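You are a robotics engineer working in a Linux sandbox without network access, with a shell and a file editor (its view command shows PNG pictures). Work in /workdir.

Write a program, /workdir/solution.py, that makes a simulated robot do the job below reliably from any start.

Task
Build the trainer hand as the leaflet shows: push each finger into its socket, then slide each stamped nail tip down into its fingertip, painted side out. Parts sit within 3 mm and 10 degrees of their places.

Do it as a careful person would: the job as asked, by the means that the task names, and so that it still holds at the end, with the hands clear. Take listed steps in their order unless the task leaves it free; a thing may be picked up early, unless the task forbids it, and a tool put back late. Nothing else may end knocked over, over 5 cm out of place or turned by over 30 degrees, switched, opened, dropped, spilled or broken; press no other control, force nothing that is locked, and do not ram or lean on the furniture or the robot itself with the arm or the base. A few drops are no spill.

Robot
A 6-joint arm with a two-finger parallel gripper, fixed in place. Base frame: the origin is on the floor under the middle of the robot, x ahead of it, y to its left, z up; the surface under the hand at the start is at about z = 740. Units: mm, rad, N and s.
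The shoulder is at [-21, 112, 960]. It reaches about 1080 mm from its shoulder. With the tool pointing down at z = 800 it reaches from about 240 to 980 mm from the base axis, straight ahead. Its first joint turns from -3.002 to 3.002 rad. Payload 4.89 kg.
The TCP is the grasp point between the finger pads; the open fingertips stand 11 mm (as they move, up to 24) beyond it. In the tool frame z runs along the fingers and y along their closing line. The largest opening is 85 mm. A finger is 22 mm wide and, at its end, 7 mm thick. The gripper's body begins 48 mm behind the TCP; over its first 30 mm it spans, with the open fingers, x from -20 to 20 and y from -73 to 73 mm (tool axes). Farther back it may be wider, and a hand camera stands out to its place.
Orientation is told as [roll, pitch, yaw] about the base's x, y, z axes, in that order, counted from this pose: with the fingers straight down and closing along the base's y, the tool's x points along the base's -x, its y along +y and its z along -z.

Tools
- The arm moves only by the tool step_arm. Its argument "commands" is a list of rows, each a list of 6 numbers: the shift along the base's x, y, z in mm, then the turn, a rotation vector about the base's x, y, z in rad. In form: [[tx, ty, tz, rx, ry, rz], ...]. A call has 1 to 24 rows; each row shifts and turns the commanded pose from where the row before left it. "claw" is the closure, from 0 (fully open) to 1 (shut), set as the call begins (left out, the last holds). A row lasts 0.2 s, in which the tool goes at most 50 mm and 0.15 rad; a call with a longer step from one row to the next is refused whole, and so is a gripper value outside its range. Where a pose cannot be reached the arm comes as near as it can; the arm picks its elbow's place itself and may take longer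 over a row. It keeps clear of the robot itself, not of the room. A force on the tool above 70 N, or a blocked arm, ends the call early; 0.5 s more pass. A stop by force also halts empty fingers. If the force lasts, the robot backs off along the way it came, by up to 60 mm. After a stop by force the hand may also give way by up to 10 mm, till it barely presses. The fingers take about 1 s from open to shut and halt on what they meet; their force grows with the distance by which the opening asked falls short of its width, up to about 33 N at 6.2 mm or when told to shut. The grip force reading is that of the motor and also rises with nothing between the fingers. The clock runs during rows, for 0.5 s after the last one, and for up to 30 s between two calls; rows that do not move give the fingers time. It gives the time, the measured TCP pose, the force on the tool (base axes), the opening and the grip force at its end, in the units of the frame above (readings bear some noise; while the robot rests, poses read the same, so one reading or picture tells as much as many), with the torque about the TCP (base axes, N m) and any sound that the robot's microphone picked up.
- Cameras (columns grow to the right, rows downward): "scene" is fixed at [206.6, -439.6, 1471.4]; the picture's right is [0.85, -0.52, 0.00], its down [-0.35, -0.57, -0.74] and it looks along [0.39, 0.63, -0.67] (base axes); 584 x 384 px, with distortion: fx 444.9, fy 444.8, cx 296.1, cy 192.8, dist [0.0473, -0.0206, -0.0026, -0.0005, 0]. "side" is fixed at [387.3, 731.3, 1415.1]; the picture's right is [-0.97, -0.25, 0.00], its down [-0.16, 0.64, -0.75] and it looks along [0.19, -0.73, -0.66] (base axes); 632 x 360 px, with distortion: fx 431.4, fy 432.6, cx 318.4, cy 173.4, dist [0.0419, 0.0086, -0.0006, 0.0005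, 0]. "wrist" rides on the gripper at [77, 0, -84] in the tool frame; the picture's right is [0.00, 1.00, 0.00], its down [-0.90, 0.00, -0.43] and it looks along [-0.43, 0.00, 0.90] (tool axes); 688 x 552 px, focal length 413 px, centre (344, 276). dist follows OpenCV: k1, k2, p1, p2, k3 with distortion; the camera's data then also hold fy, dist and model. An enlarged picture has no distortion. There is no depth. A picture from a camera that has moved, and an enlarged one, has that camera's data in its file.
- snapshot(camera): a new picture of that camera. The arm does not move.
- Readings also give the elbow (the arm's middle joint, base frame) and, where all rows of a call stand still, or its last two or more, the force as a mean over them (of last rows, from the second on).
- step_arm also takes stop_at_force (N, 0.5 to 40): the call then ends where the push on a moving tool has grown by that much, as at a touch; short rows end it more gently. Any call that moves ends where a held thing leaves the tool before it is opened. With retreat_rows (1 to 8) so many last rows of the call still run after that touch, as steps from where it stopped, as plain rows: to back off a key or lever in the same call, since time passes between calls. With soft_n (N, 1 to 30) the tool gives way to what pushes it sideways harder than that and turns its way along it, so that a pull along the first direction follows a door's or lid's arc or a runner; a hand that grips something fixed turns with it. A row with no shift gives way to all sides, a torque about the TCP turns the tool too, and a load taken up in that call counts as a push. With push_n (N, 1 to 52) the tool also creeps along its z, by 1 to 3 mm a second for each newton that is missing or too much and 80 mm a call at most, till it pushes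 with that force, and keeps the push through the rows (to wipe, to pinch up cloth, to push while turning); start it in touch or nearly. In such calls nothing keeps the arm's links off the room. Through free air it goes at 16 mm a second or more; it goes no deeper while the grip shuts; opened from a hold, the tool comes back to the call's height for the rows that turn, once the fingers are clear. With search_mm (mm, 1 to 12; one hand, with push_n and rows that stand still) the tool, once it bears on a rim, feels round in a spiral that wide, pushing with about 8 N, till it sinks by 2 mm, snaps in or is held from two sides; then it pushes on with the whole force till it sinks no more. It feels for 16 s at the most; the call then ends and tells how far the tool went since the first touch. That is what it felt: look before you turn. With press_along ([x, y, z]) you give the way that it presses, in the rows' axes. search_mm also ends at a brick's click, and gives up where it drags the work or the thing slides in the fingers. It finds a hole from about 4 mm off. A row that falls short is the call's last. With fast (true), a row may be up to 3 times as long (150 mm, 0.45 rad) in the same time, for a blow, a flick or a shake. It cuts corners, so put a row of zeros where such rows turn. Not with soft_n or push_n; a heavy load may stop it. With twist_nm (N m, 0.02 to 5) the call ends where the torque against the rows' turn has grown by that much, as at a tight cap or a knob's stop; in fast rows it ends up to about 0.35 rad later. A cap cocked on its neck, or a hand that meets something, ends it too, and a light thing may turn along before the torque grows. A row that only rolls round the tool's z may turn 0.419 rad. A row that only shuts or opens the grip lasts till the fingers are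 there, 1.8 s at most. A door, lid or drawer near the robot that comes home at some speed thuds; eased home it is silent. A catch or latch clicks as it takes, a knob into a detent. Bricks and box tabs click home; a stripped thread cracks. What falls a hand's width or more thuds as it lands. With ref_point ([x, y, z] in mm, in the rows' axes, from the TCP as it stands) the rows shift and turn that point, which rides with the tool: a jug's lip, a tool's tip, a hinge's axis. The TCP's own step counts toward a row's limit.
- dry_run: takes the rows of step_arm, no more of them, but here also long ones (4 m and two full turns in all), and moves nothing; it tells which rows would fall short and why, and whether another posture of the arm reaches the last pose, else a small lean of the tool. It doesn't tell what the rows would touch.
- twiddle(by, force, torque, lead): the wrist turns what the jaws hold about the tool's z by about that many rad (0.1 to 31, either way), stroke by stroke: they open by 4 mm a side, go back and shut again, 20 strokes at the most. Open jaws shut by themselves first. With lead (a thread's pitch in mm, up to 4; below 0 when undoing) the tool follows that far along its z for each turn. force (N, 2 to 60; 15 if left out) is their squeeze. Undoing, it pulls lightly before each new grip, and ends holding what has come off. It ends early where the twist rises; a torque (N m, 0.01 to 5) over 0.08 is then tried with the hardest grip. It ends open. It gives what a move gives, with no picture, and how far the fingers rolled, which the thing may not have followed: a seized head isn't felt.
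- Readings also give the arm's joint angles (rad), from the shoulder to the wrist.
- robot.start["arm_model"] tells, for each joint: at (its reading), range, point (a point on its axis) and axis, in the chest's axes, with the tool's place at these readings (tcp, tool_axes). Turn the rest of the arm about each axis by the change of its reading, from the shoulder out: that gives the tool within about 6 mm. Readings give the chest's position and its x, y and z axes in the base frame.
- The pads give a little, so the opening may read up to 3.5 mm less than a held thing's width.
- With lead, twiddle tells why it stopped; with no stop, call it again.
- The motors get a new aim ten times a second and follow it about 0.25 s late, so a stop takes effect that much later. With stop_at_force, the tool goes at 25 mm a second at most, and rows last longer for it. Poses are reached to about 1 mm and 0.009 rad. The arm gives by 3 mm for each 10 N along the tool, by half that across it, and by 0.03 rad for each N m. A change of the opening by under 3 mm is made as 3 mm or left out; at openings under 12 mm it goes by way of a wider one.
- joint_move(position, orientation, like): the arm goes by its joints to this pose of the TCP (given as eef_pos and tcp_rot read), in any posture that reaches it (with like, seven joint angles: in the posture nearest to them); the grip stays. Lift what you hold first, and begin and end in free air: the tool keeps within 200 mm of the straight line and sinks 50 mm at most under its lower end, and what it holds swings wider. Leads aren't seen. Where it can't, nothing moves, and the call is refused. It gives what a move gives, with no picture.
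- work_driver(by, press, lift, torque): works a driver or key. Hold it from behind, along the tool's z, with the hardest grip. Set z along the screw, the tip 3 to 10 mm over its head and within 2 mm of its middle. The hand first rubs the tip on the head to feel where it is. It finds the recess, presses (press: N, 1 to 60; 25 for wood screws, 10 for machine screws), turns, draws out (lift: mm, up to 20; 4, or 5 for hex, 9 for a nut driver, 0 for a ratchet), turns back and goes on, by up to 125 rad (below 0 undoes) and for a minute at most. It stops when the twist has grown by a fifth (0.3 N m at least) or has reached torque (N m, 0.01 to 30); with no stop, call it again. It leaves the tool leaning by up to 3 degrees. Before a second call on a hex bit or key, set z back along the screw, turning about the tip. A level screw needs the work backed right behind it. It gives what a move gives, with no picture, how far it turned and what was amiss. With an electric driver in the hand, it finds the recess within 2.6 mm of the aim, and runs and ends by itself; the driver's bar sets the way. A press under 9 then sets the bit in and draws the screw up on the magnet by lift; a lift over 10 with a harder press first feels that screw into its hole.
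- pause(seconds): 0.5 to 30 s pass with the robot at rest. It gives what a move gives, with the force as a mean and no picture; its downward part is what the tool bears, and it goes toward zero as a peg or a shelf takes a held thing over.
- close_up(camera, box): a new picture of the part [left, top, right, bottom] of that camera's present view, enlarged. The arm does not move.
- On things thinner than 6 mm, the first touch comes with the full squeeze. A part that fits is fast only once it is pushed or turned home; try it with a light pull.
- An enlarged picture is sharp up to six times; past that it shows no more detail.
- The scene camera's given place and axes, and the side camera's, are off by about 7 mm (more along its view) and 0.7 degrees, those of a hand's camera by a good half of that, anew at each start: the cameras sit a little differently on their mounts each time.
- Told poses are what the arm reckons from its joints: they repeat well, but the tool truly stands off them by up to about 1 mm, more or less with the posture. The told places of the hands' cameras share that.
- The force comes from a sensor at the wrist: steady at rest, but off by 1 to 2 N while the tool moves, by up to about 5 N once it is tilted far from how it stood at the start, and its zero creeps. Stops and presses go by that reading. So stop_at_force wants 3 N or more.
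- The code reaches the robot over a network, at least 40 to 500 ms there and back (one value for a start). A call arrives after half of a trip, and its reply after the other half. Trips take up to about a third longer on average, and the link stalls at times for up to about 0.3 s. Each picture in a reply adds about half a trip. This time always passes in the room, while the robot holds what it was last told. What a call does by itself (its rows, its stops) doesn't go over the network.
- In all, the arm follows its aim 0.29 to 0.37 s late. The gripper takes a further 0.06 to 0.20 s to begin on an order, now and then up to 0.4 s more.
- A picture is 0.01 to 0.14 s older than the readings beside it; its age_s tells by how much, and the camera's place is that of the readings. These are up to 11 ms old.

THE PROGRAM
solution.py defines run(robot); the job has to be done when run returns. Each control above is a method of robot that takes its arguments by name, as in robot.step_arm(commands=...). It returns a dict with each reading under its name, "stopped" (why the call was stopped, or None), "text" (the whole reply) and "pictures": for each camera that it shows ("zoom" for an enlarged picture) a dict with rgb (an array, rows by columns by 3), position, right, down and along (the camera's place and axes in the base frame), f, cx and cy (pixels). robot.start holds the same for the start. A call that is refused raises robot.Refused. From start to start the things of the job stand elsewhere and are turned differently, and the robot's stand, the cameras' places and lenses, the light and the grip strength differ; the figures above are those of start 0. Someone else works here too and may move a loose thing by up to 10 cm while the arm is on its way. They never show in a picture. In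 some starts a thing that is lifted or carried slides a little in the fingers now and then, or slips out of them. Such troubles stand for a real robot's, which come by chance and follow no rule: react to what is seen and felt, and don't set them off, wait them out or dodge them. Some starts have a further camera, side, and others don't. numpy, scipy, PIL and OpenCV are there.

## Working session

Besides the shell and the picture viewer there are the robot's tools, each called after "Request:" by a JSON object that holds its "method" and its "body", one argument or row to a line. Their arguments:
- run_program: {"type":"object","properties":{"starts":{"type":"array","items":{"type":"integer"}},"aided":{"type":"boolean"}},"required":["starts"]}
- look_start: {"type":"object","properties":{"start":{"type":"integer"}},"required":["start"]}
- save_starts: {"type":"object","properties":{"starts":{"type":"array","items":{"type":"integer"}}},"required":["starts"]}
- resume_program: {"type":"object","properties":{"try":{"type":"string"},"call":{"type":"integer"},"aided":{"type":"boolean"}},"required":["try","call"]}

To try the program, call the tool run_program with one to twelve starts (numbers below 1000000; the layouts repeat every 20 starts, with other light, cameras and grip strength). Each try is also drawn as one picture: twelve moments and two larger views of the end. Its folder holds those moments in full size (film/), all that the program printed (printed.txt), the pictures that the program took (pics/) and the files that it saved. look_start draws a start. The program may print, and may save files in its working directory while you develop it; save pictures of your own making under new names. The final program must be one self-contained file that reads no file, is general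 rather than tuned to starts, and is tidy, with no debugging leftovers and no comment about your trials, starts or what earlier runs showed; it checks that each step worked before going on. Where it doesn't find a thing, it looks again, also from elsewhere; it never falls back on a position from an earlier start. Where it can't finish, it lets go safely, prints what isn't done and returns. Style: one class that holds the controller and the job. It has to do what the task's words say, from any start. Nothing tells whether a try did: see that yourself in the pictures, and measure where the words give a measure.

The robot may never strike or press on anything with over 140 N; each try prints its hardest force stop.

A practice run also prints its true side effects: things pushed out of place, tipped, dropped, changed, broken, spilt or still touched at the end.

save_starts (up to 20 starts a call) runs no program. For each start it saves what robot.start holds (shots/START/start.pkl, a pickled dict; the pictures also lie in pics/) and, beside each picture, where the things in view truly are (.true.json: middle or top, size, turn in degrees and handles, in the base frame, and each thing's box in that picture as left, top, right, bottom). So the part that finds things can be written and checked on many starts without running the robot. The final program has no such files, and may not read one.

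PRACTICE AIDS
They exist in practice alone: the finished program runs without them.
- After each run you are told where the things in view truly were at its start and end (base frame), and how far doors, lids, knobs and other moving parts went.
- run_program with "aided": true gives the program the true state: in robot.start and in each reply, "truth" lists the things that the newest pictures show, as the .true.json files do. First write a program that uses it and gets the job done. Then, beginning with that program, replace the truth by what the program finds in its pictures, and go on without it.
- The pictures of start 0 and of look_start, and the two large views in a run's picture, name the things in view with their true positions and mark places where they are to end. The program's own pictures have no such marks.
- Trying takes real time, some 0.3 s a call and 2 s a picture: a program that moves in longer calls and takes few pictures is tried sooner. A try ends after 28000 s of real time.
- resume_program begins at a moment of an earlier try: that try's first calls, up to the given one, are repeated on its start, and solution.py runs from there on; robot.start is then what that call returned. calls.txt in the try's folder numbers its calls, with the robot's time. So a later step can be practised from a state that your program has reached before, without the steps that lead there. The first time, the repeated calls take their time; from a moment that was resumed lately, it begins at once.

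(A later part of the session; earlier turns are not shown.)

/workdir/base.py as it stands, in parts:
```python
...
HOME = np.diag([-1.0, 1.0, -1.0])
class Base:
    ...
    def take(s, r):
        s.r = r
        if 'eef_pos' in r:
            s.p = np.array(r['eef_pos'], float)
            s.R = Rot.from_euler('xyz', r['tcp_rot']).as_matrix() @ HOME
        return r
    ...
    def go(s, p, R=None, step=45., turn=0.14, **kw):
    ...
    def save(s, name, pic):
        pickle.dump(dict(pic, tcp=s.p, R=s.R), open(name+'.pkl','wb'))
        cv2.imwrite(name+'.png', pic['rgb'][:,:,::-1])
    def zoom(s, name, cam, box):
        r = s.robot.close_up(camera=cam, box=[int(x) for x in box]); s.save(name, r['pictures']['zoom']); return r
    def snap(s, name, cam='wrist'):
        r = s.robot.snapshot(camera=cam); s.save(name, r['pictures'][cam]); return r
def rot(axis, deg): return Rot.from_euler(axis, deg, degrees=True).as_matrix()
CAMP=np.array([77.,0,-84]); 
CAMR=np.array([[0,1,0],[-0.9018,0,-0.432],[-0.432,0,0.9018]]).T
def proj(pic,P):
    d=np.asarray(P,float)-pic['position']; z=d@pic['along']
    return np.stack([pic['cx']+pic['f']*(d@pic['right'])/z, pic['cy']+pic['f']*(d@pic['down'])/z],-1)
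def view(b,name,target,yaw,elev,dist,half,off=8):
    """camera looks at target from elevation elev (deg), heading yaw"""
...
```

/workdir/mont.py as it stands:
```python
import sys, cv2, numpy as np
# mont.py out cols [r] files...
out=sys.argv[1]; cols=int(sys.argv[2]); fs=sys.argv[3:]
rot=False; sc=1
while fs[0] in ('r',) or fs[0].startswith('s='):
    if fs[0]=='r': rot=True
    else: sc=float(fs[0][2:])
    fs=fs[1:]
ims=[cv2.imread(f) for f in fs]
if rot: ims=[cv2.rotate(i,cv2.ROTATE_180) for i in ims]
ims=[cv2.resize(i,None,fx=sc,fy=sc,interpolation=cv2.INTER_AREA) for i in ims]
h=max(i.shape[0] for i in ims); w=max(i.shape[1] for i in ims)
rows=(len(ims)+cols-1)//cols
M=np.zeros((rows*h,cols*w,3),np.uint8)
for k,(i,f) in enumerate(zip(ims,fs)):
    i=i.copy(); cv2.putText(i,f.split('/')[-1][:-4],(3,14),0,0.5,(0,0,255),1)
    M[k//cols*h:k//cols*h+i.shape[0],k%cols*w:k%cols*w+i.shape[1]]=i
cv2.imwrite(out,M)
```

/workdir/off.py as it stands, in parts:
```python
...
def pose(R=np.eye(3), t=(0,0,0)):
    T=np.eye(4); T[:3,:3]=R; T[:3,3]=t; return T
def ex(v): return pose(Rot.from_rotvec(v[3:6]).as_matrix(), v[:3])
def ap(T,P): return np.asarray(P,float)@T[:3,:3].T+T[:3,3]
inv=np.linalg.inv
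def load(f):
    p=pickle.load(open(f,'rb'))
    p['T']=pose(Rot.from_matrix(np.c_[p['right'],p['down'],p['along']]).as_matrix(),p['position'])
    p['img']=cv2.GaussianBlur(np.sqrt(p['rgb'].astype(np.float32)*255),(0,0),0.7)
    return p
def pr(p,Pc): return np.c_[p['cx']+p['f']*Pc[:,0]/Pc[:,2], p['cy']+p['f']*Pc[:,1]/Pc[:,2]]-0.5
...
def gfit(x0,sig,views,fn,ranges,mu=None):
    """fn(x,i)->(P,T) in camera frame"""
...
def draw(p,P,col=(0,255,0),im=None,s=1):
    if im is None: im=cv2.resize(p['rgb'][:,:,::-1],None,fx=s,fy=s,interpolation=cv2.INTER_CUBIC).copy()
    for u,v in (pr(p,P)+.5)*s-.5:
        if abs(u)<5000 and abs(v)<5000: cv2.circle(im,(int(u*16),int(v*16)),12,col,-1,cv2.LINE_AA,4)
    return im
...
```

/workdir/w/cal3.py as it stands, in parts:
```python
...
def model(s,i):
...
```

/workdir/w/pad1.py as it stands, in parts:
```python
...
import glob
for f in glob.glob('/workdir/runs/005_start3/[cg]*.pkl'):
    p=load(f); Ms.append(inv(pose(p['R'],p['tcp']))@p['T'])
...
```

View /workdir/w/m.png

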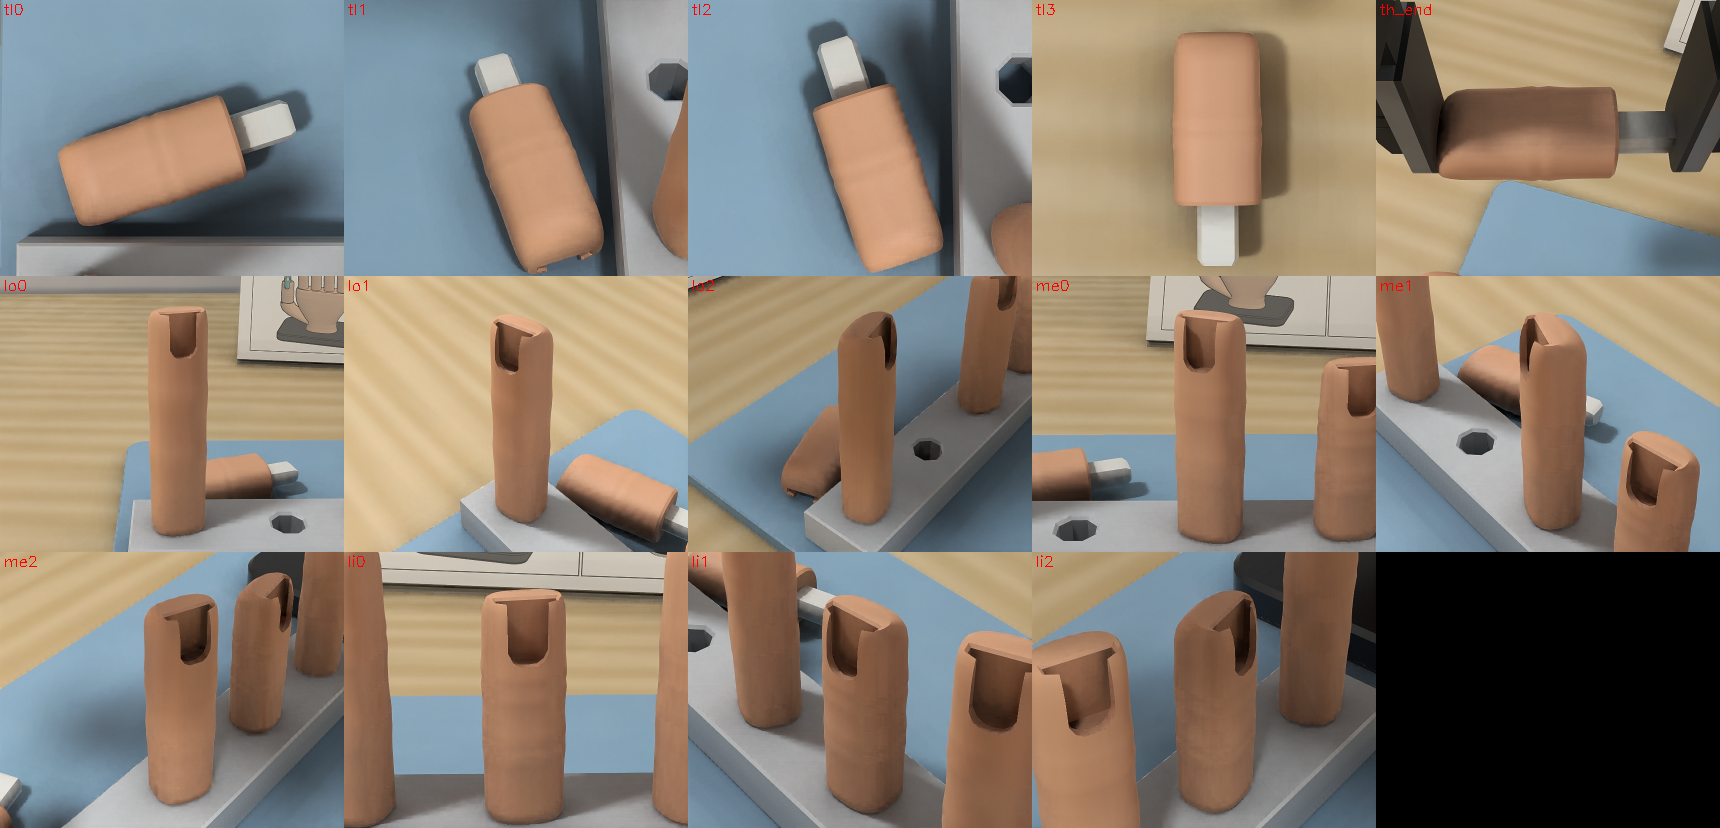

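```bash
cd /workdir; cat >> off.py <<'EOF'
def contour(G,eye):
    """G (K,N,3) closed in N. returns index data for points on the contour"""
    du=np.roll(G,-1,1)-np.roll(G,1,1)
    seg=np.diff(G,axis=0); seg/=np.linalg.norm(seg,axis=2,keepdims=True)+1e-9
    dv=np.concatenate([seg[:1],seg[1:]+seg[:-1],seg[-1:]])
    n=np.cross(du,dv); n/=np.linalg.norm(n,axis=2,keepdims=True)+1e-9
    g=(n*(G-eye)).sum(2).ravel(); I=np.arange(g.size).reshape(G.shape[:2])
    a=np.r_[I.ravel(),I[:-1].ravel()]; b=np.r_[np.roll(I,-1,1).ravel(),I[1:].ravel()]
    k=g[a]*g[b]<0; a,b=a[k],b[k]; f=(g[a]/(g[a]-g[b]))[:,None]
    n=n.reshape(-1,3)
    return a,b,f,n[a]*(1-f)+n[b]*f
def sup(n,k=32):
    t=(np.arange(k))*2*np.pi/k
    return np.sign(np.cos(t))*np.abs(np.cos(t))**(2/n), np.sign(np.sin(t))*np.abs(np.sin(t))**(2/n)
def gfit2(x0,sig,views,fn,prep,ranges,mu=None,extra=None):
    x=np.array(x0,float); mu=x.copy() if mu is None else mu
    for rng in ranges:
        prep(x); x,sd,q=gfit(x,sig,views,fn,[rng],mu)
    return x,sd,q
EOF
cat > w/fin1.py <<'EOF'
import sys; sys.path.insert(0,'/workdir')
from off import *
np.set_printoptions(precision=2,suppress=True,linewidth=200)
m=np.load('/workdir/w/mount3.npy'); OFF=np.array([-0.4,-0.1,-0.5])
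D4='/workdir/runs/004_start3/'; D9='/workdir/runs/009_start3/'; D7='/workdir/runs/007_start3/'
def Rz(d): return Rot.from_euler('z',d,degrees=True).as_matrix()
def Ry(d): return Rot.from_euler('y',d,degrees=True).as_matrix()
def lying(c,head): # head = direction of tip; slot down => +x up
    R=Rz(head)@np.array([[0,0,1],[0,-1,0],[1,0,0.]]); return pose(R,np.array(c)-R[:,2]*15)
sets={'lo':(84,8.5,10,[(D9+f'lo{k}',pose(Rz(14),(575,464,764))) for k in range(3)]+[(D4+n,pose(Rz(14),(575,464,764))) for n in ('a_ffront3','a_fside','a_fside2','a_ftop3')]),
'me':(70,8.5,10,[(D9+f'me{k}',pose(Rz(-22),(575,380,764))) for k in range(3)]+[(D4+n,pose(Rz(-22),(575,380,764))) for n in ('a_ffront3','a_ftop2')]+[(D7+'f_pre',pose(Rz(-22),(575,380,764))),(D7+'f_done',pose(Rz(0),(595,213.3,848)))]),
'li':(56,8,9.5,[(D9+f'li{k}',pose(Rz(8),(575,338,764))) for k in range(3)]+[(D4+n,pose(Rz(8),(575,338,764))) for n in ('a_ffront','a_ffront2','a_ftop')]),
'th':(46,10,11.5,[(D9+f'tl{k}',lying((615,440,758),108)) for k in range(3)]+[(D9+'tl3',lying((421,299,750),0)),(D4+'a_thumbtop',lying((615,440,758),108))])}
if __name__=='__main__':
  for nm,(L,A,B,S) in sets.items():
    V=[load(f+'.pkl') for f,_ in S]
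    zs=np.r_[0,1,np.linspace(3,L-10,int((L-13)/3)+1),L-7,L-5,L-3.5,L-2,L-1,L]; K=len(zs)
    st=L-zs
    back=A-np.interp(st,[0,1,2,3.5,5,7,10],[7,4,2.6,1.4,.7,.2,0]); front=A-np.interp(st,[0,1,2,3.5,5,7,10],[1.6,1.1,.8,.5,.3,.1,0]); w=B-np.interp(st,[0,1,2,3.5,5,7,10],[1.6,1,.7,.5,.4,.3,.2])
    back[0]-=.7;front[0]-=.7;w[0]-=.7
    def mesh(x):
        c,s=sup(x[0]); b,f,w=x[1:1+3*K].reshape(3,K)
        X=((b-f)/2)[:,None]+((b+f)/2)[:,None]*c; Y=w[:,None]*s
        G=np.stack([X,Y,zs[:,None]+0*X],2)
        return np.concatenate([G[:1]*[.9,.9,1],G,(G[-1:]-G[-1].mean(0))*.9+G[-1].mean(0)])
    def M(x,i): return inv(V[i]['T']@ex(m))@pose(t=OFF)@S[i][1]@ex(x[1+3*K+6*i:7+3*K+6*i])
    C={}
    def prep(x):
        for i in range(len(V)): C[i]=contour(mesh(x),inv(M(x,i))[:3,3])
    def fn(x,i):
        a,b,f,n=C[i]; G=mesh(x).reshape(-1,3); P=ap(M(x,i),G[a]*(1-f)+G[b]*f)
        return P,np.cross(n@M(x,i)[:3,:3].T,P)/100
    x0=np.r_[2.8,back,front,w,np.zeros(6*len(V))]
    sg=np.where(st<8,.6,.25)
    sig=np.r_[.3,sg,sg,sg,np.tile([.3,.3,.2,.003,.003,.01],len(V))]
    x,sd,q=gfit2(x0,sig,V,fn,prep,[1.2,.9,.7,.5,.4,.3,.25])
    print(nm,'n',x[0],q); print(np.vstack([zs,x[1:1+3*K].reshape(3,K)])); print(x[1+3*K:].reshape(-1,6)[:,:3].mean(0))
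    ims=[cv2.resize(draw(V[i],fn(x,i)[0]),None,fx=.5,fy=.5,interpolation=cv2.INTER_AREA) for i in range(5)]
    cv2.imwrite(f'/workdir/w/f_{nm}.png',np.hstack(ims))
EOF
python3 w/fin1.py
```

```text
lo n 2.9422416859635185 0.7447619047619047
[[ 0.    1.    3.    6.09  9.17 12.26 15.35 18.43 21.52 24.61 27.7  30.78 33.87 36.96 40.04 43.13 46.22 49.3  52.39 55.48 58.57 61.65 64.74 67.83 70.91 74.   77.   79.   80.5  82.   83.   84.  ]
 [ 7.79  8.43  8.43  8.43  8.47  8.45  8.45  8.47  8.49  8.51  8.62  8.58  8.56  8.55  8.52  8.52  8.45  8.5   8.57  8.57  8.59  8.46  8.56  8.58  8.61  8.57  8.56  8.04  7.4   6.26  4.97  1.52]
 [ 7.83  8.45  8.58  8.57  8.56  8.55  8.55  8.56  8.59  8.58  8.55  8.58  8.54  8.55  8.63  8.59  8.57  8.57  8.5   8.54  8.5   8.61  8.6   8.59  8.55  8.56  8.59  8.2   7.91  7.97  7.56  6.91]
 [ 9.07  9.75  9.76  9.76  9.77  9.8   9.76  9.83  9.8   9.9  10.05 10.1  10.08  9.89  9.84  9.82  9.81 10.   10.08 10.11  9.99  9.84  9.8   9.77  9.75  9.78  9.61  9.75  9.6   9.32  9.05  8.57]]
[-0.19 -0.27  0.05]
me n 2.9723639365605545 0.6756238003838771
[[ 0.    1.    3.    6.    9.   12.   15.   18.   21.   24.   27.   30.   33.   36.   39.   42.   45.   48.   51.   54.   57.   60.   63.   65.   66.5  68.   69.   70.  ]
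 [ 7.81  8.42  8.49  8.51  8.5   8.52  8.53  8.54  8.65  8.63  8.55  8.64  8.5   8.53  8.63  8.56  8.53  8.53  8.55  8.49  8.53  8.53  8.36  7.73  7.08  5.84  4.82  1.59]
 [ 7.75  8.48  8.64  8.61  8.57  8.53  8.62  8.53  8.55  8.54  8.51  8.56  8.53  8.46  8.49  8.54  8.52  8.53  8.49  8.54  8.69  8.51  8.25  8.19  8.11  7.59  7.27  6.82]
 [ 9.1   9.71  9.74  9.72  9.77  9.75  9.73  9.81  9.92 10.02 10.11  9.94  9.79  9.8   9.81 10.03 10.   10.04  9.82  9.75  9.76  9.75  9.75  9.67  9.47  9.24  9.03  8.51]]
[ 0.02 -0.54  0.03]
li n 3.3177569837005274 0.6925566343042071
[[ 0.    1.    3.    6.07  9.14 12.21 15.29 18.36 21.43 24.5  27.57 30.64 33.71 36.79 39.86 42.93 46.   49.   51.   52.5  54.   55.   56.  ]
 [ 7.3   7.98  7.91  7.9   7.93  7.99  7.97  8.07  8.05  8.08  7.96  7.97  8.08  7.98  8.11  8.    7.94  7.89  7.17  6.47  5.5   4.28  1.15]
 [ 7.35  7.92  7.96  7.98  8.02  7.99  8.07  8.08  8.13  8.11  8.03  8.06  8.13  8.07  8.1   7.98  8.02  7.92  7.57  7.54  7.34  7.05  6.41]
 [ 8.63  9.26  9.17  9.14  9.14  9.16  9.34  9.41  9.41  9.32  9.21  9.27  9.51  9.5   9.38  9.21  9.18  9.17  9.18  8.97  8.72  8.5   8.  ]]
[-0.18 -0.32  0.05]
th n 3.104279917682702 0.743421052631579
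[[ 0.    1.    3.    6.    9.   12.   15.   18.   21.   24.   27.   30.   33.   36.   39.   41.   42.5  44.   45.   46.  ]
 [ 9.43  9.99 10.01 10.   10.    9.99 10.   10.01 10.01 10.01  9.99 10.   10.   10.    9.88  9.34  8.57  7.43  6.07  2.61]
 [ 9.3  10.01  9.99 10.   10.01 10.01 10.    9.99 10.    9.99 10.01 10.01 10.01 10.    9.91  9.73  9.6   9.14  8.81  8.33]
 [10.46 11.11 11.19 11.21 11.22 11.27 11.49 11.59 11.4  11.49 11.34 11.35 11.35 11.36 11.33 11.25 11.05 10.69 10.71  9.45]]
[ 0.03  0.01 -0.22]
```

```bash
cd /workdir
cat base.py > solution.py; cat >> solution.py <<'EOF'
def run(robot):
    r=robot.pause(seconds=0.5); robot.start.update({k:v for k,v in r.items() if k!='pictures'})
    b = Base(robot); b.loud=True
    def claw(c):
        b.take(robot.step_arm(commands=[[0]*6],claw=c)); print('claw',c,b.r['opening'],b.r['grasp_force'],b.r['clock'])
    def tip(w): return 11+np.sqrt(57.5**2-(w/2-5.7)**2)-44
    R=rot('y',45)@HOME; z=R[:,2]
    # pad corner 2 mm over table
    G=np.array([421+12,299,750.]); 
    tipc=G+z*0; tipc[2]=740+2+11*.7071; 
    P=tipc-z*tip(23)
    b.go(P-z*80,R,claw=0.55); b.go(P,R,step=20); b.zoom('t_pre','wrist',[244,250,444,450]); claw(1)
    b.go(P+[0,0,100],R); b.zoom('t_45a','wrist',[244,250,444,450])
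    R2=rot('y',-45)@HOME
    foot=np.array([421-31,299,750.]); loc=R.T@(foot-P)
    P2=np.array([575,422,764+6])-R2@loc
    b.go(P2+[-70,0,30],R2); b.go(P2,R2,step=20); b.zoom('t_45b','wrist',[244,200,444,420])
    b.go(P2-[0,0,23],R2,step=5,stop_at_force=5); claw(0.62)
    b.cp=b.p.copy()
    b.go(b.p-R2[:,2]*90,R2,step=25); b.loud=False
    b.go([520,422,950],HOME,claw=0)
    for k,(yaw,el) in enumerate([(0,88),(0,35),(135,55),(-135,55),(-90,85)]):
        b.go(b.cp+[0,0,50]); view(b,f'ts{k}',[575,422,800],yaw,el,220,30,off=3)
    b.go([520,400,1000],HOME)
    for k,(y,sg) in enumerate([(-15,1),(27,-1)]):
        R=rot('z',90)@HOME
        b.go([573,y,950],R,claw=0.85); b.go([573,y,782-12+24.4],R,step=25); claw(1)
        b.go([573,y,830],R,step=10); b.go([573,y,900],R)
        R=rot('y',-35*sg)@R
        tipc=np.array([640,y-60*sg,748+22]); P=tipc-R[:,2]*24.4
        b.go(P+[0,0,60],R); b.go(P,R,step=20); claw(0.6); b.go(P+[0,0,150],R)
        b.go([600,y,950],HOME,claw=0)
        view(b,f'nl{k}',[640,y-60*sg,748],0,88,170,45,off=3)
EOF
```

```text
(no output)
```

Request:
{"method": "resume_program", "body": {
  "try": "009_start3",
  "call": 55
}}

```text
start 3: the program ran to its end; ended at 191 s after 61 calls; force stops 1, the hardest at 89 N; side effects: none; picture: runs/010_start3/film.png
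truly, at the start (base frame, mm): trainer long finger middle [575.0, 464.0, 798.0], turned -76.0 degrees; trainer thumb middle [615.0, 440.0, 758.0], turned -162.0 degrees; trainer medium finger middle [575.0, 380.0, 791.0], turned -112.0 degrees; trainer little finger middle [575.0, 338.0, 784.0], turned -82.0 degrees; trainer medium finger middle [575.0, 296.0, 791.0], turned -65.0 degrees; blue swirl nail tip middle [573.0, 69.0, 765.0], turned -90.0 degrees; white snowflake nail tip middle [573.0, 27.0, 765.0], turned -90.0 degrees; blue swirl nail tip middle [573.0, -15.0, 765.0], turned -90.0 degrees; teal penguin nail tip middle [573.0, -57.0, 765.0], turned -90.0 degrees; blue swirl nail tip middle [573.0, -99.0, 765.0], turned -90.0 degrees; trainer palm middle [595.0, 181.0, 798.0], turned -90.0 degrees; blue parts board middle [595.0, 180.0, 752.0], turned -90.0 degrees; trainer hand leaflet middle [877.0, 197.0, 873.0], turned -98.0 degrees
truly, at the end (base frame, mm): trainer long finger middle [571.0, 465.0, 798.0], turned -76.0 degrees; trainer thumb middle [421.0, 299.0, 750.0], turned 90.0 degrees; trainer medium finger middle [572.0, 380.0, 791.0], turned -112.0 degrees; trainer little finger middle [572.0, 339.0, 784.0], turned -82.0 degrees; trainer medium finger middle [572.0, 297.0, 791.0], turned -66.0 degrees; blue swirl nail tip middle [571.0, 70.0, 765.0], turned -90.0 degrees; white snowflake nail tip middle [647.0, 87.0, 750.0], turned -90.0 degrees; blue swirl nail tip middle [635.0, -74.0, 750.0], turned -90.0 degrees; teal penguin nail tip middle [572.0, -56.0, 765.0], turned -90.0 degrees; blue swirl nail tip middle [572.0, -98.0, 765.0], turned -90.0 degrees; trainer palm middle [593.0, 182.0, 798.0], turned -90.0 degrees; blue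 parts board middle [593.0, 181.0, 752.0], turned -90.0 degrees; trainer hand leaflet middle [877.0, 197.0, 873.0], turned -98.0 degrees
go [506.7 299.  823.5] -> [507.  299.3 823. ] [0.002, 0.785, -0.002] None [-0.6, -1.4, -0.4] 38.3 95.8
go [450.1 299.  766.9] -> [485.2 298.8 799.4] [0.003, 0.667, -0.003] stopped in row 4: the force on the tool passed its limit at 89 N (the readings are from after the stop); the commanded pose is now the measured one [0.1, -1.3, 5.3] 38.3 98.0
claw 1 0.0 18.4 100.1
SHORT None e: 18.4
joint angles: [0.267, 0.511, 0.0, 1.532, 1.381, 1.396, 0.211]
elbow: [259.0, 61.8, 1331.2]
joints allow a turn about the tool's z of: [2.793, -3.142]
chest position: [-0.0, 0.1, 959.9]
chest axes: [[1.0, 0.0, 0.0001], [0.0, 1.0, 0.0], [-0.0001, 0.0, 1.0]]
stops so far: 1, the hardest at 89 N
go [450.1 299.  866.9] -> [485.1 298.8 902.8] [0.005, 0.682, -0.004] None [-0.7, -1.5, -0.1] 0.0 101.5
go [488.1 422.  860.1] -> [489.3 421.9 859.4] [0.003, -0.779, -0.003] None [-0.7, 1.3, -0.2] 0.0 105.0
go [558.1 422.  830.1] -> [559.2 422.4 829.2] [0.002, -0.779, -0.002] None [-0.5, 1.4, -0.1] 0.0 106.7
go [558.1 422.  807.1] -> [558.8 422.4 806.2] [0.002, -0.78, -0.002] None [-0.3, 1.3, -0.2] 0.0 109.0
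claw 0.62 32.0 0.0 110.4
go [495.2 422.4 869.8] -> [495.8 422.2 870. ] [0.003, -0.78, -0.002] None [-0.5, 1.4, -0.3] 32.0 112.1
SHORT None far as the arm can: row 10 (row 10: joint 6 at its end (1 is at the shoulder); short by 4.0 mm and 0.122 rad)
joints allow a turn about the tool's z of: [6.109, 0.0]
chest position: [0.1, 0.1, 959.9]
chest axes: [[1.0, 0.0, 0.0], [0.0, 1.0, 0.0], [0.0, 0.0, 1.0]]
stops so far: 1, the hardest at 89 N
SHORT None s far as the arm can: row 1 (row 1: joint 6 at its end (1 is at the shoulder); short by 7.0 mm and 0.122 rad)
joints allow a turn about the tool's z of: [6.109, 0.0]
chest position: [0.1, 0.1, 959.9]
chest axes: [[1.0, 0.0, 0.0], [0.0, 1.0, 0.0], [0.0, 0.0, 1.0]]
stops so far: 1, the hardest at 89 N
SHORT None as far as the arm can: row 1 (row 1: joint 6 at its end (1 is at the shoulder); short by 4.0 mm and 0.14 rad)
joints allow a turn about the tool's z of: [6.109, 0.0]
chest position: [0.1, 0.1, 959.9]
chest axes: [[1.0, 0.0, 0.0], [0.0, 1.0, 0.0], [0.0, 0.0, 1.0]]
stops so far: 1, the hardest at 89 N
claw 1 3.3 19.4 151.1
claw 0.6 34.0 0.1 159.1
claw 1 3.3 19.7 174.8
claw 0.6 34.0 0.0 182.8
```

```bash
cd /workdir/runs/010*; python3 ../../mont.py ../../w/m.png 5 r s=0.5 t_*.png ts?.png nl?.png
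```

```text
(no output)
```

View /workdir/w/m.png

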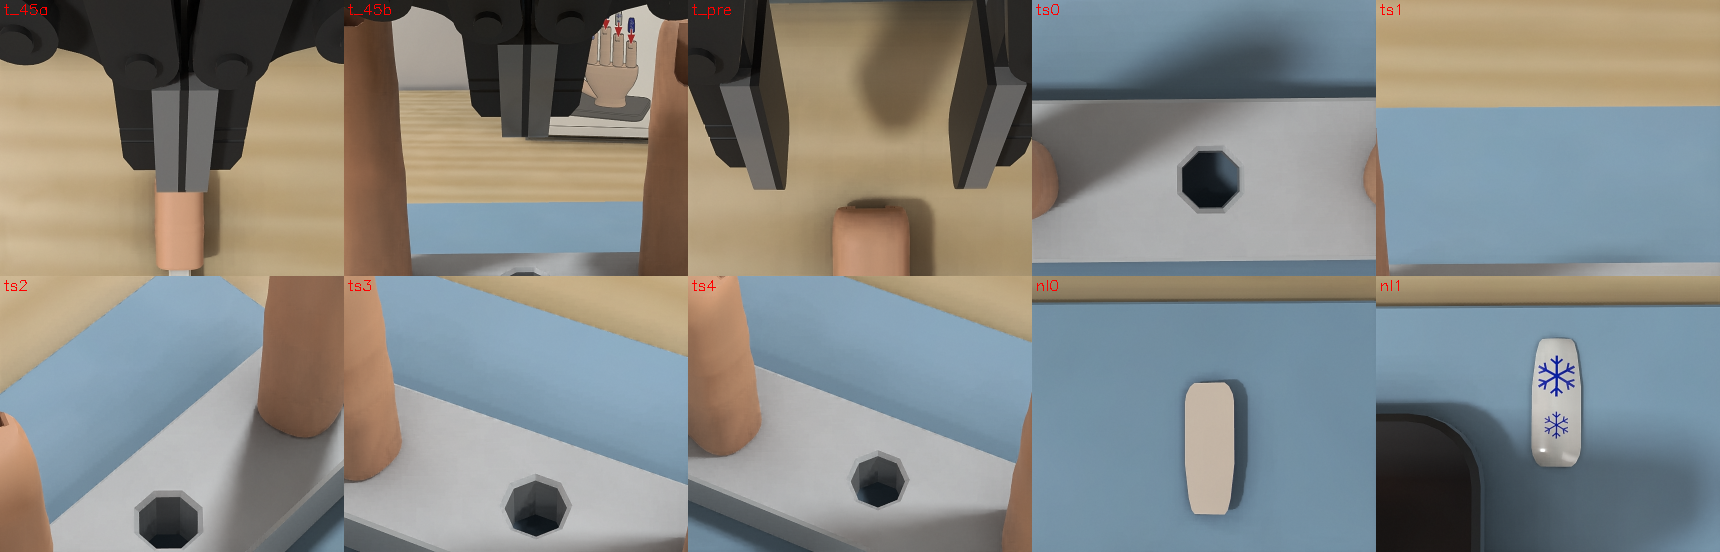

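```bash
cd /workdir
cat > w/grip.py <<'EOF'
import sys; sys.path.insert(0,'/workdir')
from off import *
def rect(f,k,off):
    p=load(f); M=inv(p['T'])@pose(p['R'],p['tcp']); s=3; ur=(-100,110); wr=(-300,35)
    w,u=np.meshgrid(np.arange(wr[0],wr[1],1/s),np.arange(ur[0],ur[1],1/s),indexing='ij')
    P=np.zeros((u.size,3)); P[:,k]=u.ravel(); P[:,2]=w.ravel()
    uv=(pr(p,ap(M,P))+off).reshape(*u.shape,2).astype(np.float32)
    im=cv2.remap(p['rgb'][:,:,::-1],uv[...,0],uv[...,1],cv2.INTER_CUBIC); im=(255*(im/255.)**.7).astype(np.uint8); o=im.copy()
    for a in range(-100,110,20):
        x=(a-ur[0])*s; cv2.line(o,(x,0),(x,9999),(0,255,0),1); cv2.putText(im,f'{a}',(x+2,12),0,.4,(0,0,255))
    for a in range(-300,35,20):
        y=(a-wr[0])*s; cv2.line(o,(0,y),(9999,y),(0,255,0),1); cv2.putText(im,f'{a}',(2,y-2),0,.4,(0,0,255))
    return cv2.addWeighted(im,.75,o,.25,0)
D='/workdir/runs/005_start3/'
p=load(D+'s100_1.pkl'); off=np.array([269/.9,(579-321)/.9])-pr(p,ap(inv(p['T'])@pose(p['R'],p['tcp']),[(0,0,24.3)]))[0]; print(off)
cv2.imwrite('/workdir/w/m.png',np.hstack([rect(D+'s100_1.pkl',0,off),rect(D+'s100_0.pkl',1,off),rect(D+'s000_0.pkl',1,off)]))
EOF
python3 w/grip.py
```

```text
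[-5.15403138 -0.71066073]
```

View /workdir/w/m.png

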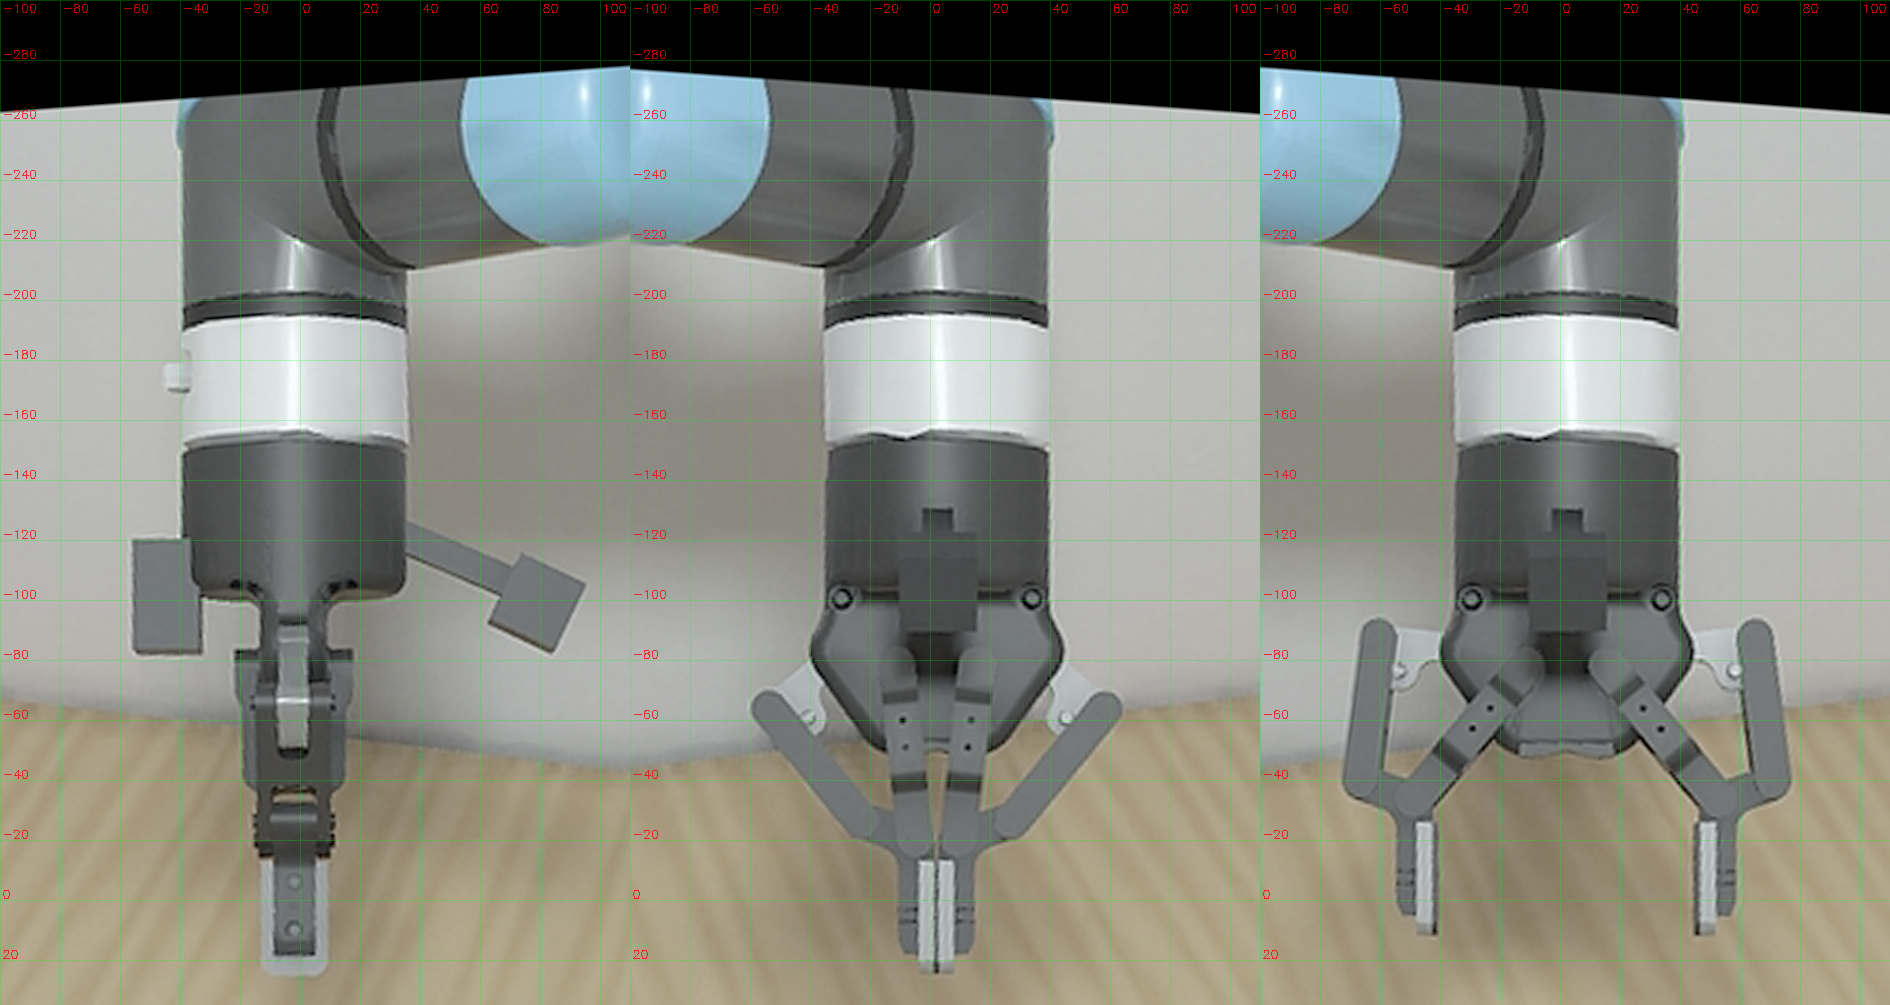

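```bash
cd /workdir
cat base.py > solution.py; cat >> solution.py <<'EOF'
def run(robot):
    b = Base(robot)
    tr=robot.start['truth']; pickle.dump(tr,open('truth.pkl','wb'))
    L=[t for t in tr if 'little' in t['name']][0]['centre']; B=np.array([L[0]+20,L[1]-158,748.])
    def look(name,target,off,yaw,half):
        R=rot('z',yaw)@HOME; cam=np.array(target)+rot('z',yaw)@np.array([-off[0],0,off[1]])
        b.go(cam-R@CAMP,R); b.take(robot.step_arm(commands=[[0]*6]*2))
        if not half: b.snap(name)
        else:
            C=b.R@CAMR; c=dict(position=b.p+b.R@CAMP,right=C[:,0],down=C[:,1],along=C[:,2],f=413,cx=344,cy=276)
            u,v=proj(c,target); h=half*413/np.hypot(*off); v=max(v,h*.8)
            b.zoom(name,'wrist',[u-h,v-h*.8,u+h,v+h*.8])
        p=pickle.load(open(name+'.pkl','rb')); p['opening']=b.r['opening']; p['B']=B; pickle.dump(p,open(name+'.pkl','wb'))
    b.go(np.r_[b.cp[:2],1120])
    look('over',B,(120,480),0,0)
    look('over2',B+[0,200,0],(60,380),0,0)
    look('rtop',B+[-20,200,60],(30,260),0,115)
    look('rfront',B+[-20,200,50],(190,260),0,120)
    look('nfront',B+[-22,-195,20],(170,230),0,110)
    look('pads',B+[-170,0,0],(0,250),0,0)
    b.zoom('padz','wrist',[94,150,594,550])
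    b.take(robot.step_arm(commands=[[0]*6],claw=0.75)); b.take(robot.step_arm(commands=[[0]*6]*2))
    b.zoom('padc','wrist',[254,310,434,454]); p=pickle.load(open('padc.pkl','rb')); p['opening']=b.r['opening']; pickle.dump(p,open('padc.pkl','wb'))
    b.go(b.cp+[0,0,80],claw=0)
    for k,(yaw,off) in enumerate([(0,(40,190)),(90,(40,200)),(-90,(40,200)),(0,(170,300)),(0,(130,170))]):
        look(f'palm{k}',B+[0,5,90],off,yaw,100)
    if B[1]==180:
        b.loud=True; rng=np.random.default_rng(0); out=[]
        b.go([560,200,980],rot('z',90)@HOME); b.loud=False
        for k in range(90):
            d=rng.normal(size=3); d*=rng.uniform(.2,1.6)/np.linalg.norm(d)
            if k>=60: d=d*[.4,.4,0]+[0,0,-2]
            b.go(b.cp+d); b.take(robot.step_arm(commands=[[0]*6])); out.append(np.r_[b.cp,b.p,b.r['tcp_rot'],b.r['joint angles']])
        np.save('steps.npy',out)
EOF
```

```text
(no output)
```

Request:
{"method": "run_program", "body": {
  "starts": [3,6,7,11,15,17],
  "aided": true
}}

```text
start 3: the program ran to its end; ended at 247 s after 220 calls; force stops 0; side effects: none; picture: runs/011_start3/film.png
truly, at the start (base frame, mm): trainer long finger middle [575.0, 464.0, 798.0], turned -76.0 degrees; trainer thumb middle [615.0, 440.0, 758.0], turned -162.0 degrees; trainer medium finger middle [575.0, 380.0, 791.0], turned -112.0 degrees; trainer little finger middle [575.0, 338.0, 784.0], turned -82.0 degrees; trainer medium finger middle [575.0, 296.0, 791.0], turned -65.0 degrees; blue swirl nail tip middle [573.0, 69.0, 765.0], turned -90.0 degrees; white snowflake nail tip middle [573.0, 27.0, 765.0], turned -90.0 degrees; blue swirl nail tip middle [573.0, -15.0, 765.0], turned -90.0 degrees; teal penguin nail tip middle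 [573.0, -57.0, 765.0], turned -90.0 degrees; blue swirl nail tip middle [573.0, -99.0, 765.0], turned -90.0 degrees; trainer palm middle [595.0, 181.0, 798.0], turned -90.0 degrees; blue parts board middle [595.0, 180.0, 752.0], turned -90.0 degrees; trainer hand leaflet middle [877.0, 197.0, 873.0], turned -98.0 degrees
truly, at the end (base frame, mm): trainer long finger middle [575.0, 464.0, 798.0], turned -76.0 degrees; trainer thumb middle [615.0, 440.0, 758.0], turned -162.0 degrees; trainer medium finger middle [575.0, 380.0, 791.0], turned -112.0 degrees; trainer little finger middle [575.0, 338.0, 784.0], turned -82.0 degrees; trainer medium finger middle [575.0, 296.0, 791.0], turned -65.0 degrees; blue swirl nail tip middle [573.0, 69.0, 765.0], turned -90.0 degrees; white snowflake nail tip middle [573.0, 27.0, 765.0], turned -90.0 degrees; blue swirl nail tip middle [573.0, -15.0, 765.0], turned -90.0 degrees; teal penguin nail tip middle [573.0, -57.0, 765.0], turned -90.0 degrees; blue swirl nail tip middle [573.0, -99.0, 765.0], turned -90.0 degrees; trainer palm middle [595.0, 181.0, 798.0], turned -90.0 degrees; blue parts board middle [595.0, 180.0, 752.0], turned -90.0 degrees; trainer hand leaflet middle [877.0, 197.0, 873.0], turned -98.0 degrees
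go [560 200 980] -> [559.1 198.9 979. ] [0.0, -0.003, 1.567] None [0.1, -0.2, -0.3] 85.1 55.4

start 6: the program ran to its end; ended at 45 s after 39 calls; force stops 0; side effects: none; picture: runs/011_start6/film.png
truly, at the start (base frame, mm): trainer long finger middle [725.0, 364.0, 798.0], turned -76.0 degrees; trainer thumb middle [685.0, 344.0, 758.0], turned -31.0 degrees; trainer medium finger middle [725.0, 280.0, 791.0], turned -112.0 degrees; trainer little finger middle [725.0, 238.0, 784.0], turned -82.0 degrees; trainer medium finger middle [725.0, 196.0, 791.0], turned -65.0 degrees; blue swirl nail tip middle [723.0, -31.0, 765.0], turned -90.0 degrees; white snowflake nail tip middle [723.0, -73.0, 765.0], turned -90.0 degrees; blue swirl nail tip middle [723.0, -115.0, 765.0], turned -90.0 degrees; teal penguin nail tip middle [723.0, -157.0, 765.0], turned -90.0 degrees; blue swirl nail tip middle [723.0, -199.0, 765.0], turned -90.0 degrees; trainer palm middle [745.0, 81.0, 798.0], turned -90.0 degrees; blue parts board middle [745.0, 80.0, 752.0], turned -90.0 degrees
truly, at the end (base frame, mm): trainer long finger middle [725.0, 364.0, 798.0], turned -76.0 degrees; trainer thumb middle [685.0, 344.0, 758.0], turned -31.0 degrees; trainer medium finger middle [725.0, 280.0, 791.0], turned -112.0 degrees; trainer little finger middle [725.0, 238.0, 784.0], turned -82.0 degrees; trainer medium finger middle [725.0, 196.0, 791.0], turned -65.0 degrees; blue swirl nail tip middle [723.0, -31.0, 765.0], turned -90.0 degrees; white snowflake nail tip middle [723.0, -73.0, 765.0], turned -90.0 degrees; blue swirl nail tip middle [723.0, -115.0, 765.0], turned -90.0 degrees; teal penguin nail tip middle [723.0, -157.0, 765.0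], turned -90.0 degrees; blue swirl nail tip middle [723.0, -199.0, 765.0], turned -90.0 degrees; trainer palm middle [745.0, 81.0, 798.0], turned -90.0 degrees; blue parts board middle [745.0, 80.0, 752.0], turned -90.0 degrees; trainer hand leaflet middle [1012.0, 147.0, 873.0], turned -92.0 degrees

start 7: the program ran to its end; ended at 62 s after 39 calls; force stops 0; side effects: none; picture: runs/011_start7/film.png
truly, at the start (base frame, mm): trainer long finger middle [725.0, 364.0, 798.0], turned -76.0 degrees; trainer thumb middle [815.0, 432.0, 750.0], turned 74.0 degrees; trainer medium finger middle [725.0, 280.0, 791.0], turned -112.0 degrees; trainer little finger middle [725.0, 238.0, 784.0], turned -82.0 degrees; trainer medium finger middle [725.0, 196.0, 791.0], turned -65.0 degrees; blue swirl nail tip middle [723.0, -31.0, 765.0], turned -90.0 degrees; white snowflake nail tip middle [723.0, -73.0, 765.0], turned -90.0 degrees; blue swirl nail tip middle [723.0, -115.0, 765.0], turned -90.0 degrees; teal penguin nail tip middle [723.0, -157.0, 765.0], turned -90.0 degrees; blue swirl nail tip middle [723.0, -199.0, 765.0], turned -90.0 degrees
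truly, at the end (base frame, mm): trainer long finger middle [725.0, 364.0, 798.0], turned -76.0 degrees; trainer thumb middle [815.0, 432.0, 750.0], turned 74.0 degrees; trainer medium finger middle [725.0, 280.0, 791.0], turned -112.0 degrees; trainer little finger middle [725.0, 238.0, 784.0], turned -82.0 degrees; trainer medium finger middle [725.0, 196.0, 791.0], turned -65.0 degrees; blue swirl nail tip middle [723.0, -31.0, 765.0], turned -90.0 degrees; white snowflake nail tip middle [723.0, -73.0, 765.0], turned -90.0 degrees; blue swirl nail tip middle [723.0, -115.0, 765.0], turned -90.0 degrees; teal penguin nail tip middle [723.0, -157.0, 765.0], turned -90.0 degrees; trainer palm middle [745.0, 81.0, 798.0], turned -90.0 degrees; blue parts board middle [745.0, 80.0, 752.0], turned -90.0 degrees; trainer hand leaflet middle [1031.0, 199.0, 873.0], turned -81.0 degrees

start 11: the program ran to its end; ended at 63 s after 39 calls; force stops 0; side effects: none; picture: runs/011_start11/film.png
truly, at the start (base frame, mm): trainer long finger middle [525.0, 414.0, 798.0], turned -76.0 degrees; trainer thumb middle [563.0, 485.0, 750.0], turned -106.0 degrees; trainer medium finger middle [525.0, 330.0, 791.0], turned -112.0 degrees; trainer little finger middle [525.0, 288.0, 784.0], turned -82.0 degrees; trainer medium finger middle [525.0, 246.0, 791.0], turned -65.0 degrees; blue swirl nail tip middle [523.0, 19.0, 765.0], turned -90.0 degrees; white snowflake nail tip middle [523.0, -23.0, 765.0], turned -90.0 degrees; blue swirl nail tip middle [523.0, -65.0, 765.0], turned -90.0 degrees; teal penguin nail tip middle [523.0, -107.0, 765.0], turned -90.0 degrees; blue swirl nail tip middle [523.0, -149.0, 765.0], turned -90.0 degrees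; trainer palm middle [545.0, 131.0, 798.0], turned -90.0 degrees; blue parts board middle [545.0, 130.0, 752.0], turned -90.0 degrees
truly, at the end (base frame, mm): trainer long finger middle [525.0, 414.0, 798.0], turned -76.0 degrees; trainer thumb middle [563.0, 485.0, 750.0], turned -106.0 degrees; trainer medium finger middle [525.0, 330.0, 791.0], turned -112.0 degrees; trainer little finger middle [525.0, 288.0, 784.0], turned -82.0 degrees; trainer medium finger middle [525.0, 246.0, 791.0], turned -65.0 degrees; blue swirl nail tip middle [523.0, 19.0, 765.0], turned -90.0 degrees; white snowflake nail tip middle [523.0, -23.0, 765.0], turned -90.0 degrees; blue swirl nail tip middle [523.0, -65.0, 765.0], turned -90.0 degrees; teal penguin nail tip middle [523.0, -107.0, 765.0], turned -90.0 degrees; blue swirl nail tip middle [523.0, -149.0, 765.0], turned -90.0 degrees; trainer palm middle [545.0, 131.0, 798.0], turned -90.0 degrees; blue parts board middle [545.0, 130.0, 752.0], turned -90.0 degrees; trainer hand leaflet middle [812.0, 131.0, 873.0], turned -75.0 degrees

start 15: the program ran to its end; ended at 48 s after 39 calls; force stops 0; side effects: none; picture: runs/011_start15/film.png
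truly, at the start (base frame, mm): trainer long finger middle [625.0, 364.0, 798.0], turned -76.0 degrees; trainer thumb middle [670.0, 335.0, 758.0], turned -155.0 degrees; trainer medium finger middle [625.0, 280.0, 791.0], turned -112.0 degrees; trainer little finger middle [625.0, 238.0, 784.0], turned -82.0 degrees; trainer medium finger middle [625.0, 196.0, 791.0], turned -65.0 degrees; blue swirl nail tip middle [623.0, -31.0, 765.0], turned -90.0 degrees; white snowflake nail tip middle [623.0, -73.0, 765.0], turned -90.0 degrees; blue swirl nail tip middle [623.0, -115.0, 765.0], turned -90.0 degrees; teal penguin nail tip middle [623.0, -157.0, 765.0], turned -90.0 degrees; blue swirl nail tip middle [623.0, -199.0, 765.0], turned -90.0 degrees; trainer palm middle [645.0, 81.0, 798.0], turned -90.0 degrees; blue parts board middle [645.0, 80.0, 752.0], turned -90.0 degrees; trainer hand leaflet middle [948.0, 5.0, 873.0], turned -93.0 degrees
truly, at the end (base frame, mm): trainer long finger middle [625.0, 364.0, 798.0], turned -76.0 degrees; trainer thumb middle [670.0, 335.0, 758.0], turned -155.0 degrees; trainer medium finger middle [625.0, 280.0, 791.0], turned -112.0 degrees; trainer little finger middle [625.0, 238.0, 784.0], turned -82.0 degrees; trainer medium finger middle [625.0, 196.0, 791.0], turned -65.0 degrees; blue swirl nail tip middle [623.0, -31.0, 765.0], turned -90.0 degrees; white snowflake nail tip middle [623.0, -73.0, 765.0], turned -90.0 degrees; blue swirl nail tip middle [623.0, -115.0, 765.0], turned -90.0 degrees; teal penguin nail tip middle [623.0, -157.0, 765.0], turned -90.0 degrees; blue swirl nail tip middle [623.0, -199.0, 765.0], turned -90.0 degrees; trainer palm middle [645.0, 81.0, 798.0], turned -90.0 degrees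; blue parts board middle [645.0, 80.0, 752.0], turned -90.0 degrees; trainer hand leaflet middle [948.0, 5.0, 873.0], turned -93.0 degrees

start 17: the program ran to its end; ended at 47 s after 39 calls; force stops 0; side effects: none; picture: runs/011_start17/film.png
truly, at the start (base frame, mm): trainer long finger middle [575.0, 314.0, 798.0], turned -76.0 degrees; trainer thumb middle [617.0, 336.0, 758.0], turned -137.0 degrees; trainer medium finger middle [575.0, 230.0, 791.0], turned -112.0 degrees; trainer little finger middle [575.0, 188.0, 784.0], turned -82.0 degrees; trainer medium finger middle [575.0, 146.0, 791.0], turned -65.0 degrees; blue swirl nail tip middle [573.0, -81.0, 765.0], turned -90.0 degrees; white snowflake nail tip middle [573.0, -123.0, 765.0], turned -90.0 degrees; blue swirl nail tip middle [573.0, -165.0, 765.0], turned -90.0 degrees; teal penguin nail tip middle [573.0, -207.0, 765.0], turned -90.0 degrees; blue swirl nail tip middle [573.0, -249.0, 765.0], turned -90.0 degrees; trainer palm middle [595.0, 31.0, 798.0], turned -90.0 degrees; blue parts board middle [595.0, 30.0, 752.0], turned -90.0 degrees; trainer hand leaflet middle [888.0, 5.0, 873.0], turned -83.0 degrees
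truly, at the end (base frame, mm): trainer long finger middle [575.0, 314.0, 798.0], turned -76.0 degrees; trainer thumb middle [617.0, 336.0, 758.0], turned -137.0 degrees; trainer medium finger middle [575.0, 230.0, 791.0], turned -112.0 degrees; trainer little finger middle [575.0, 188.0, 784.0], turned -82.0 degrees; trainer medium finger middle [575.0, 146.0, 791.0], turned -65.0 degrees; blue swirl nail tip middle [573.0, -81.0, 765.0], turned -90.0 degrees; white snowflake nail tip middle [573.0, -123.0, 765.0], turned -90.0 degrees; blue swirl nail tip middle [573.0, -165.0, 765.0], turned -90.0 degrees; teal penguin nail tip middle [573.0, -207.0, 765.0], turned -90.0 degrees; blue swirl nail tip middle [573.0, -249.0, 765.0], turned -90.0 degrees; trainer palm middle [595.0, 31.0, 798.0], turned -90.0 degrees; blue parts board middle [595.0, 30.0, 752.0], turned -90.0 degrees; trainer hand leaflet middle [888.0, 5.0, 873.0], turned -83.0 degrees
```

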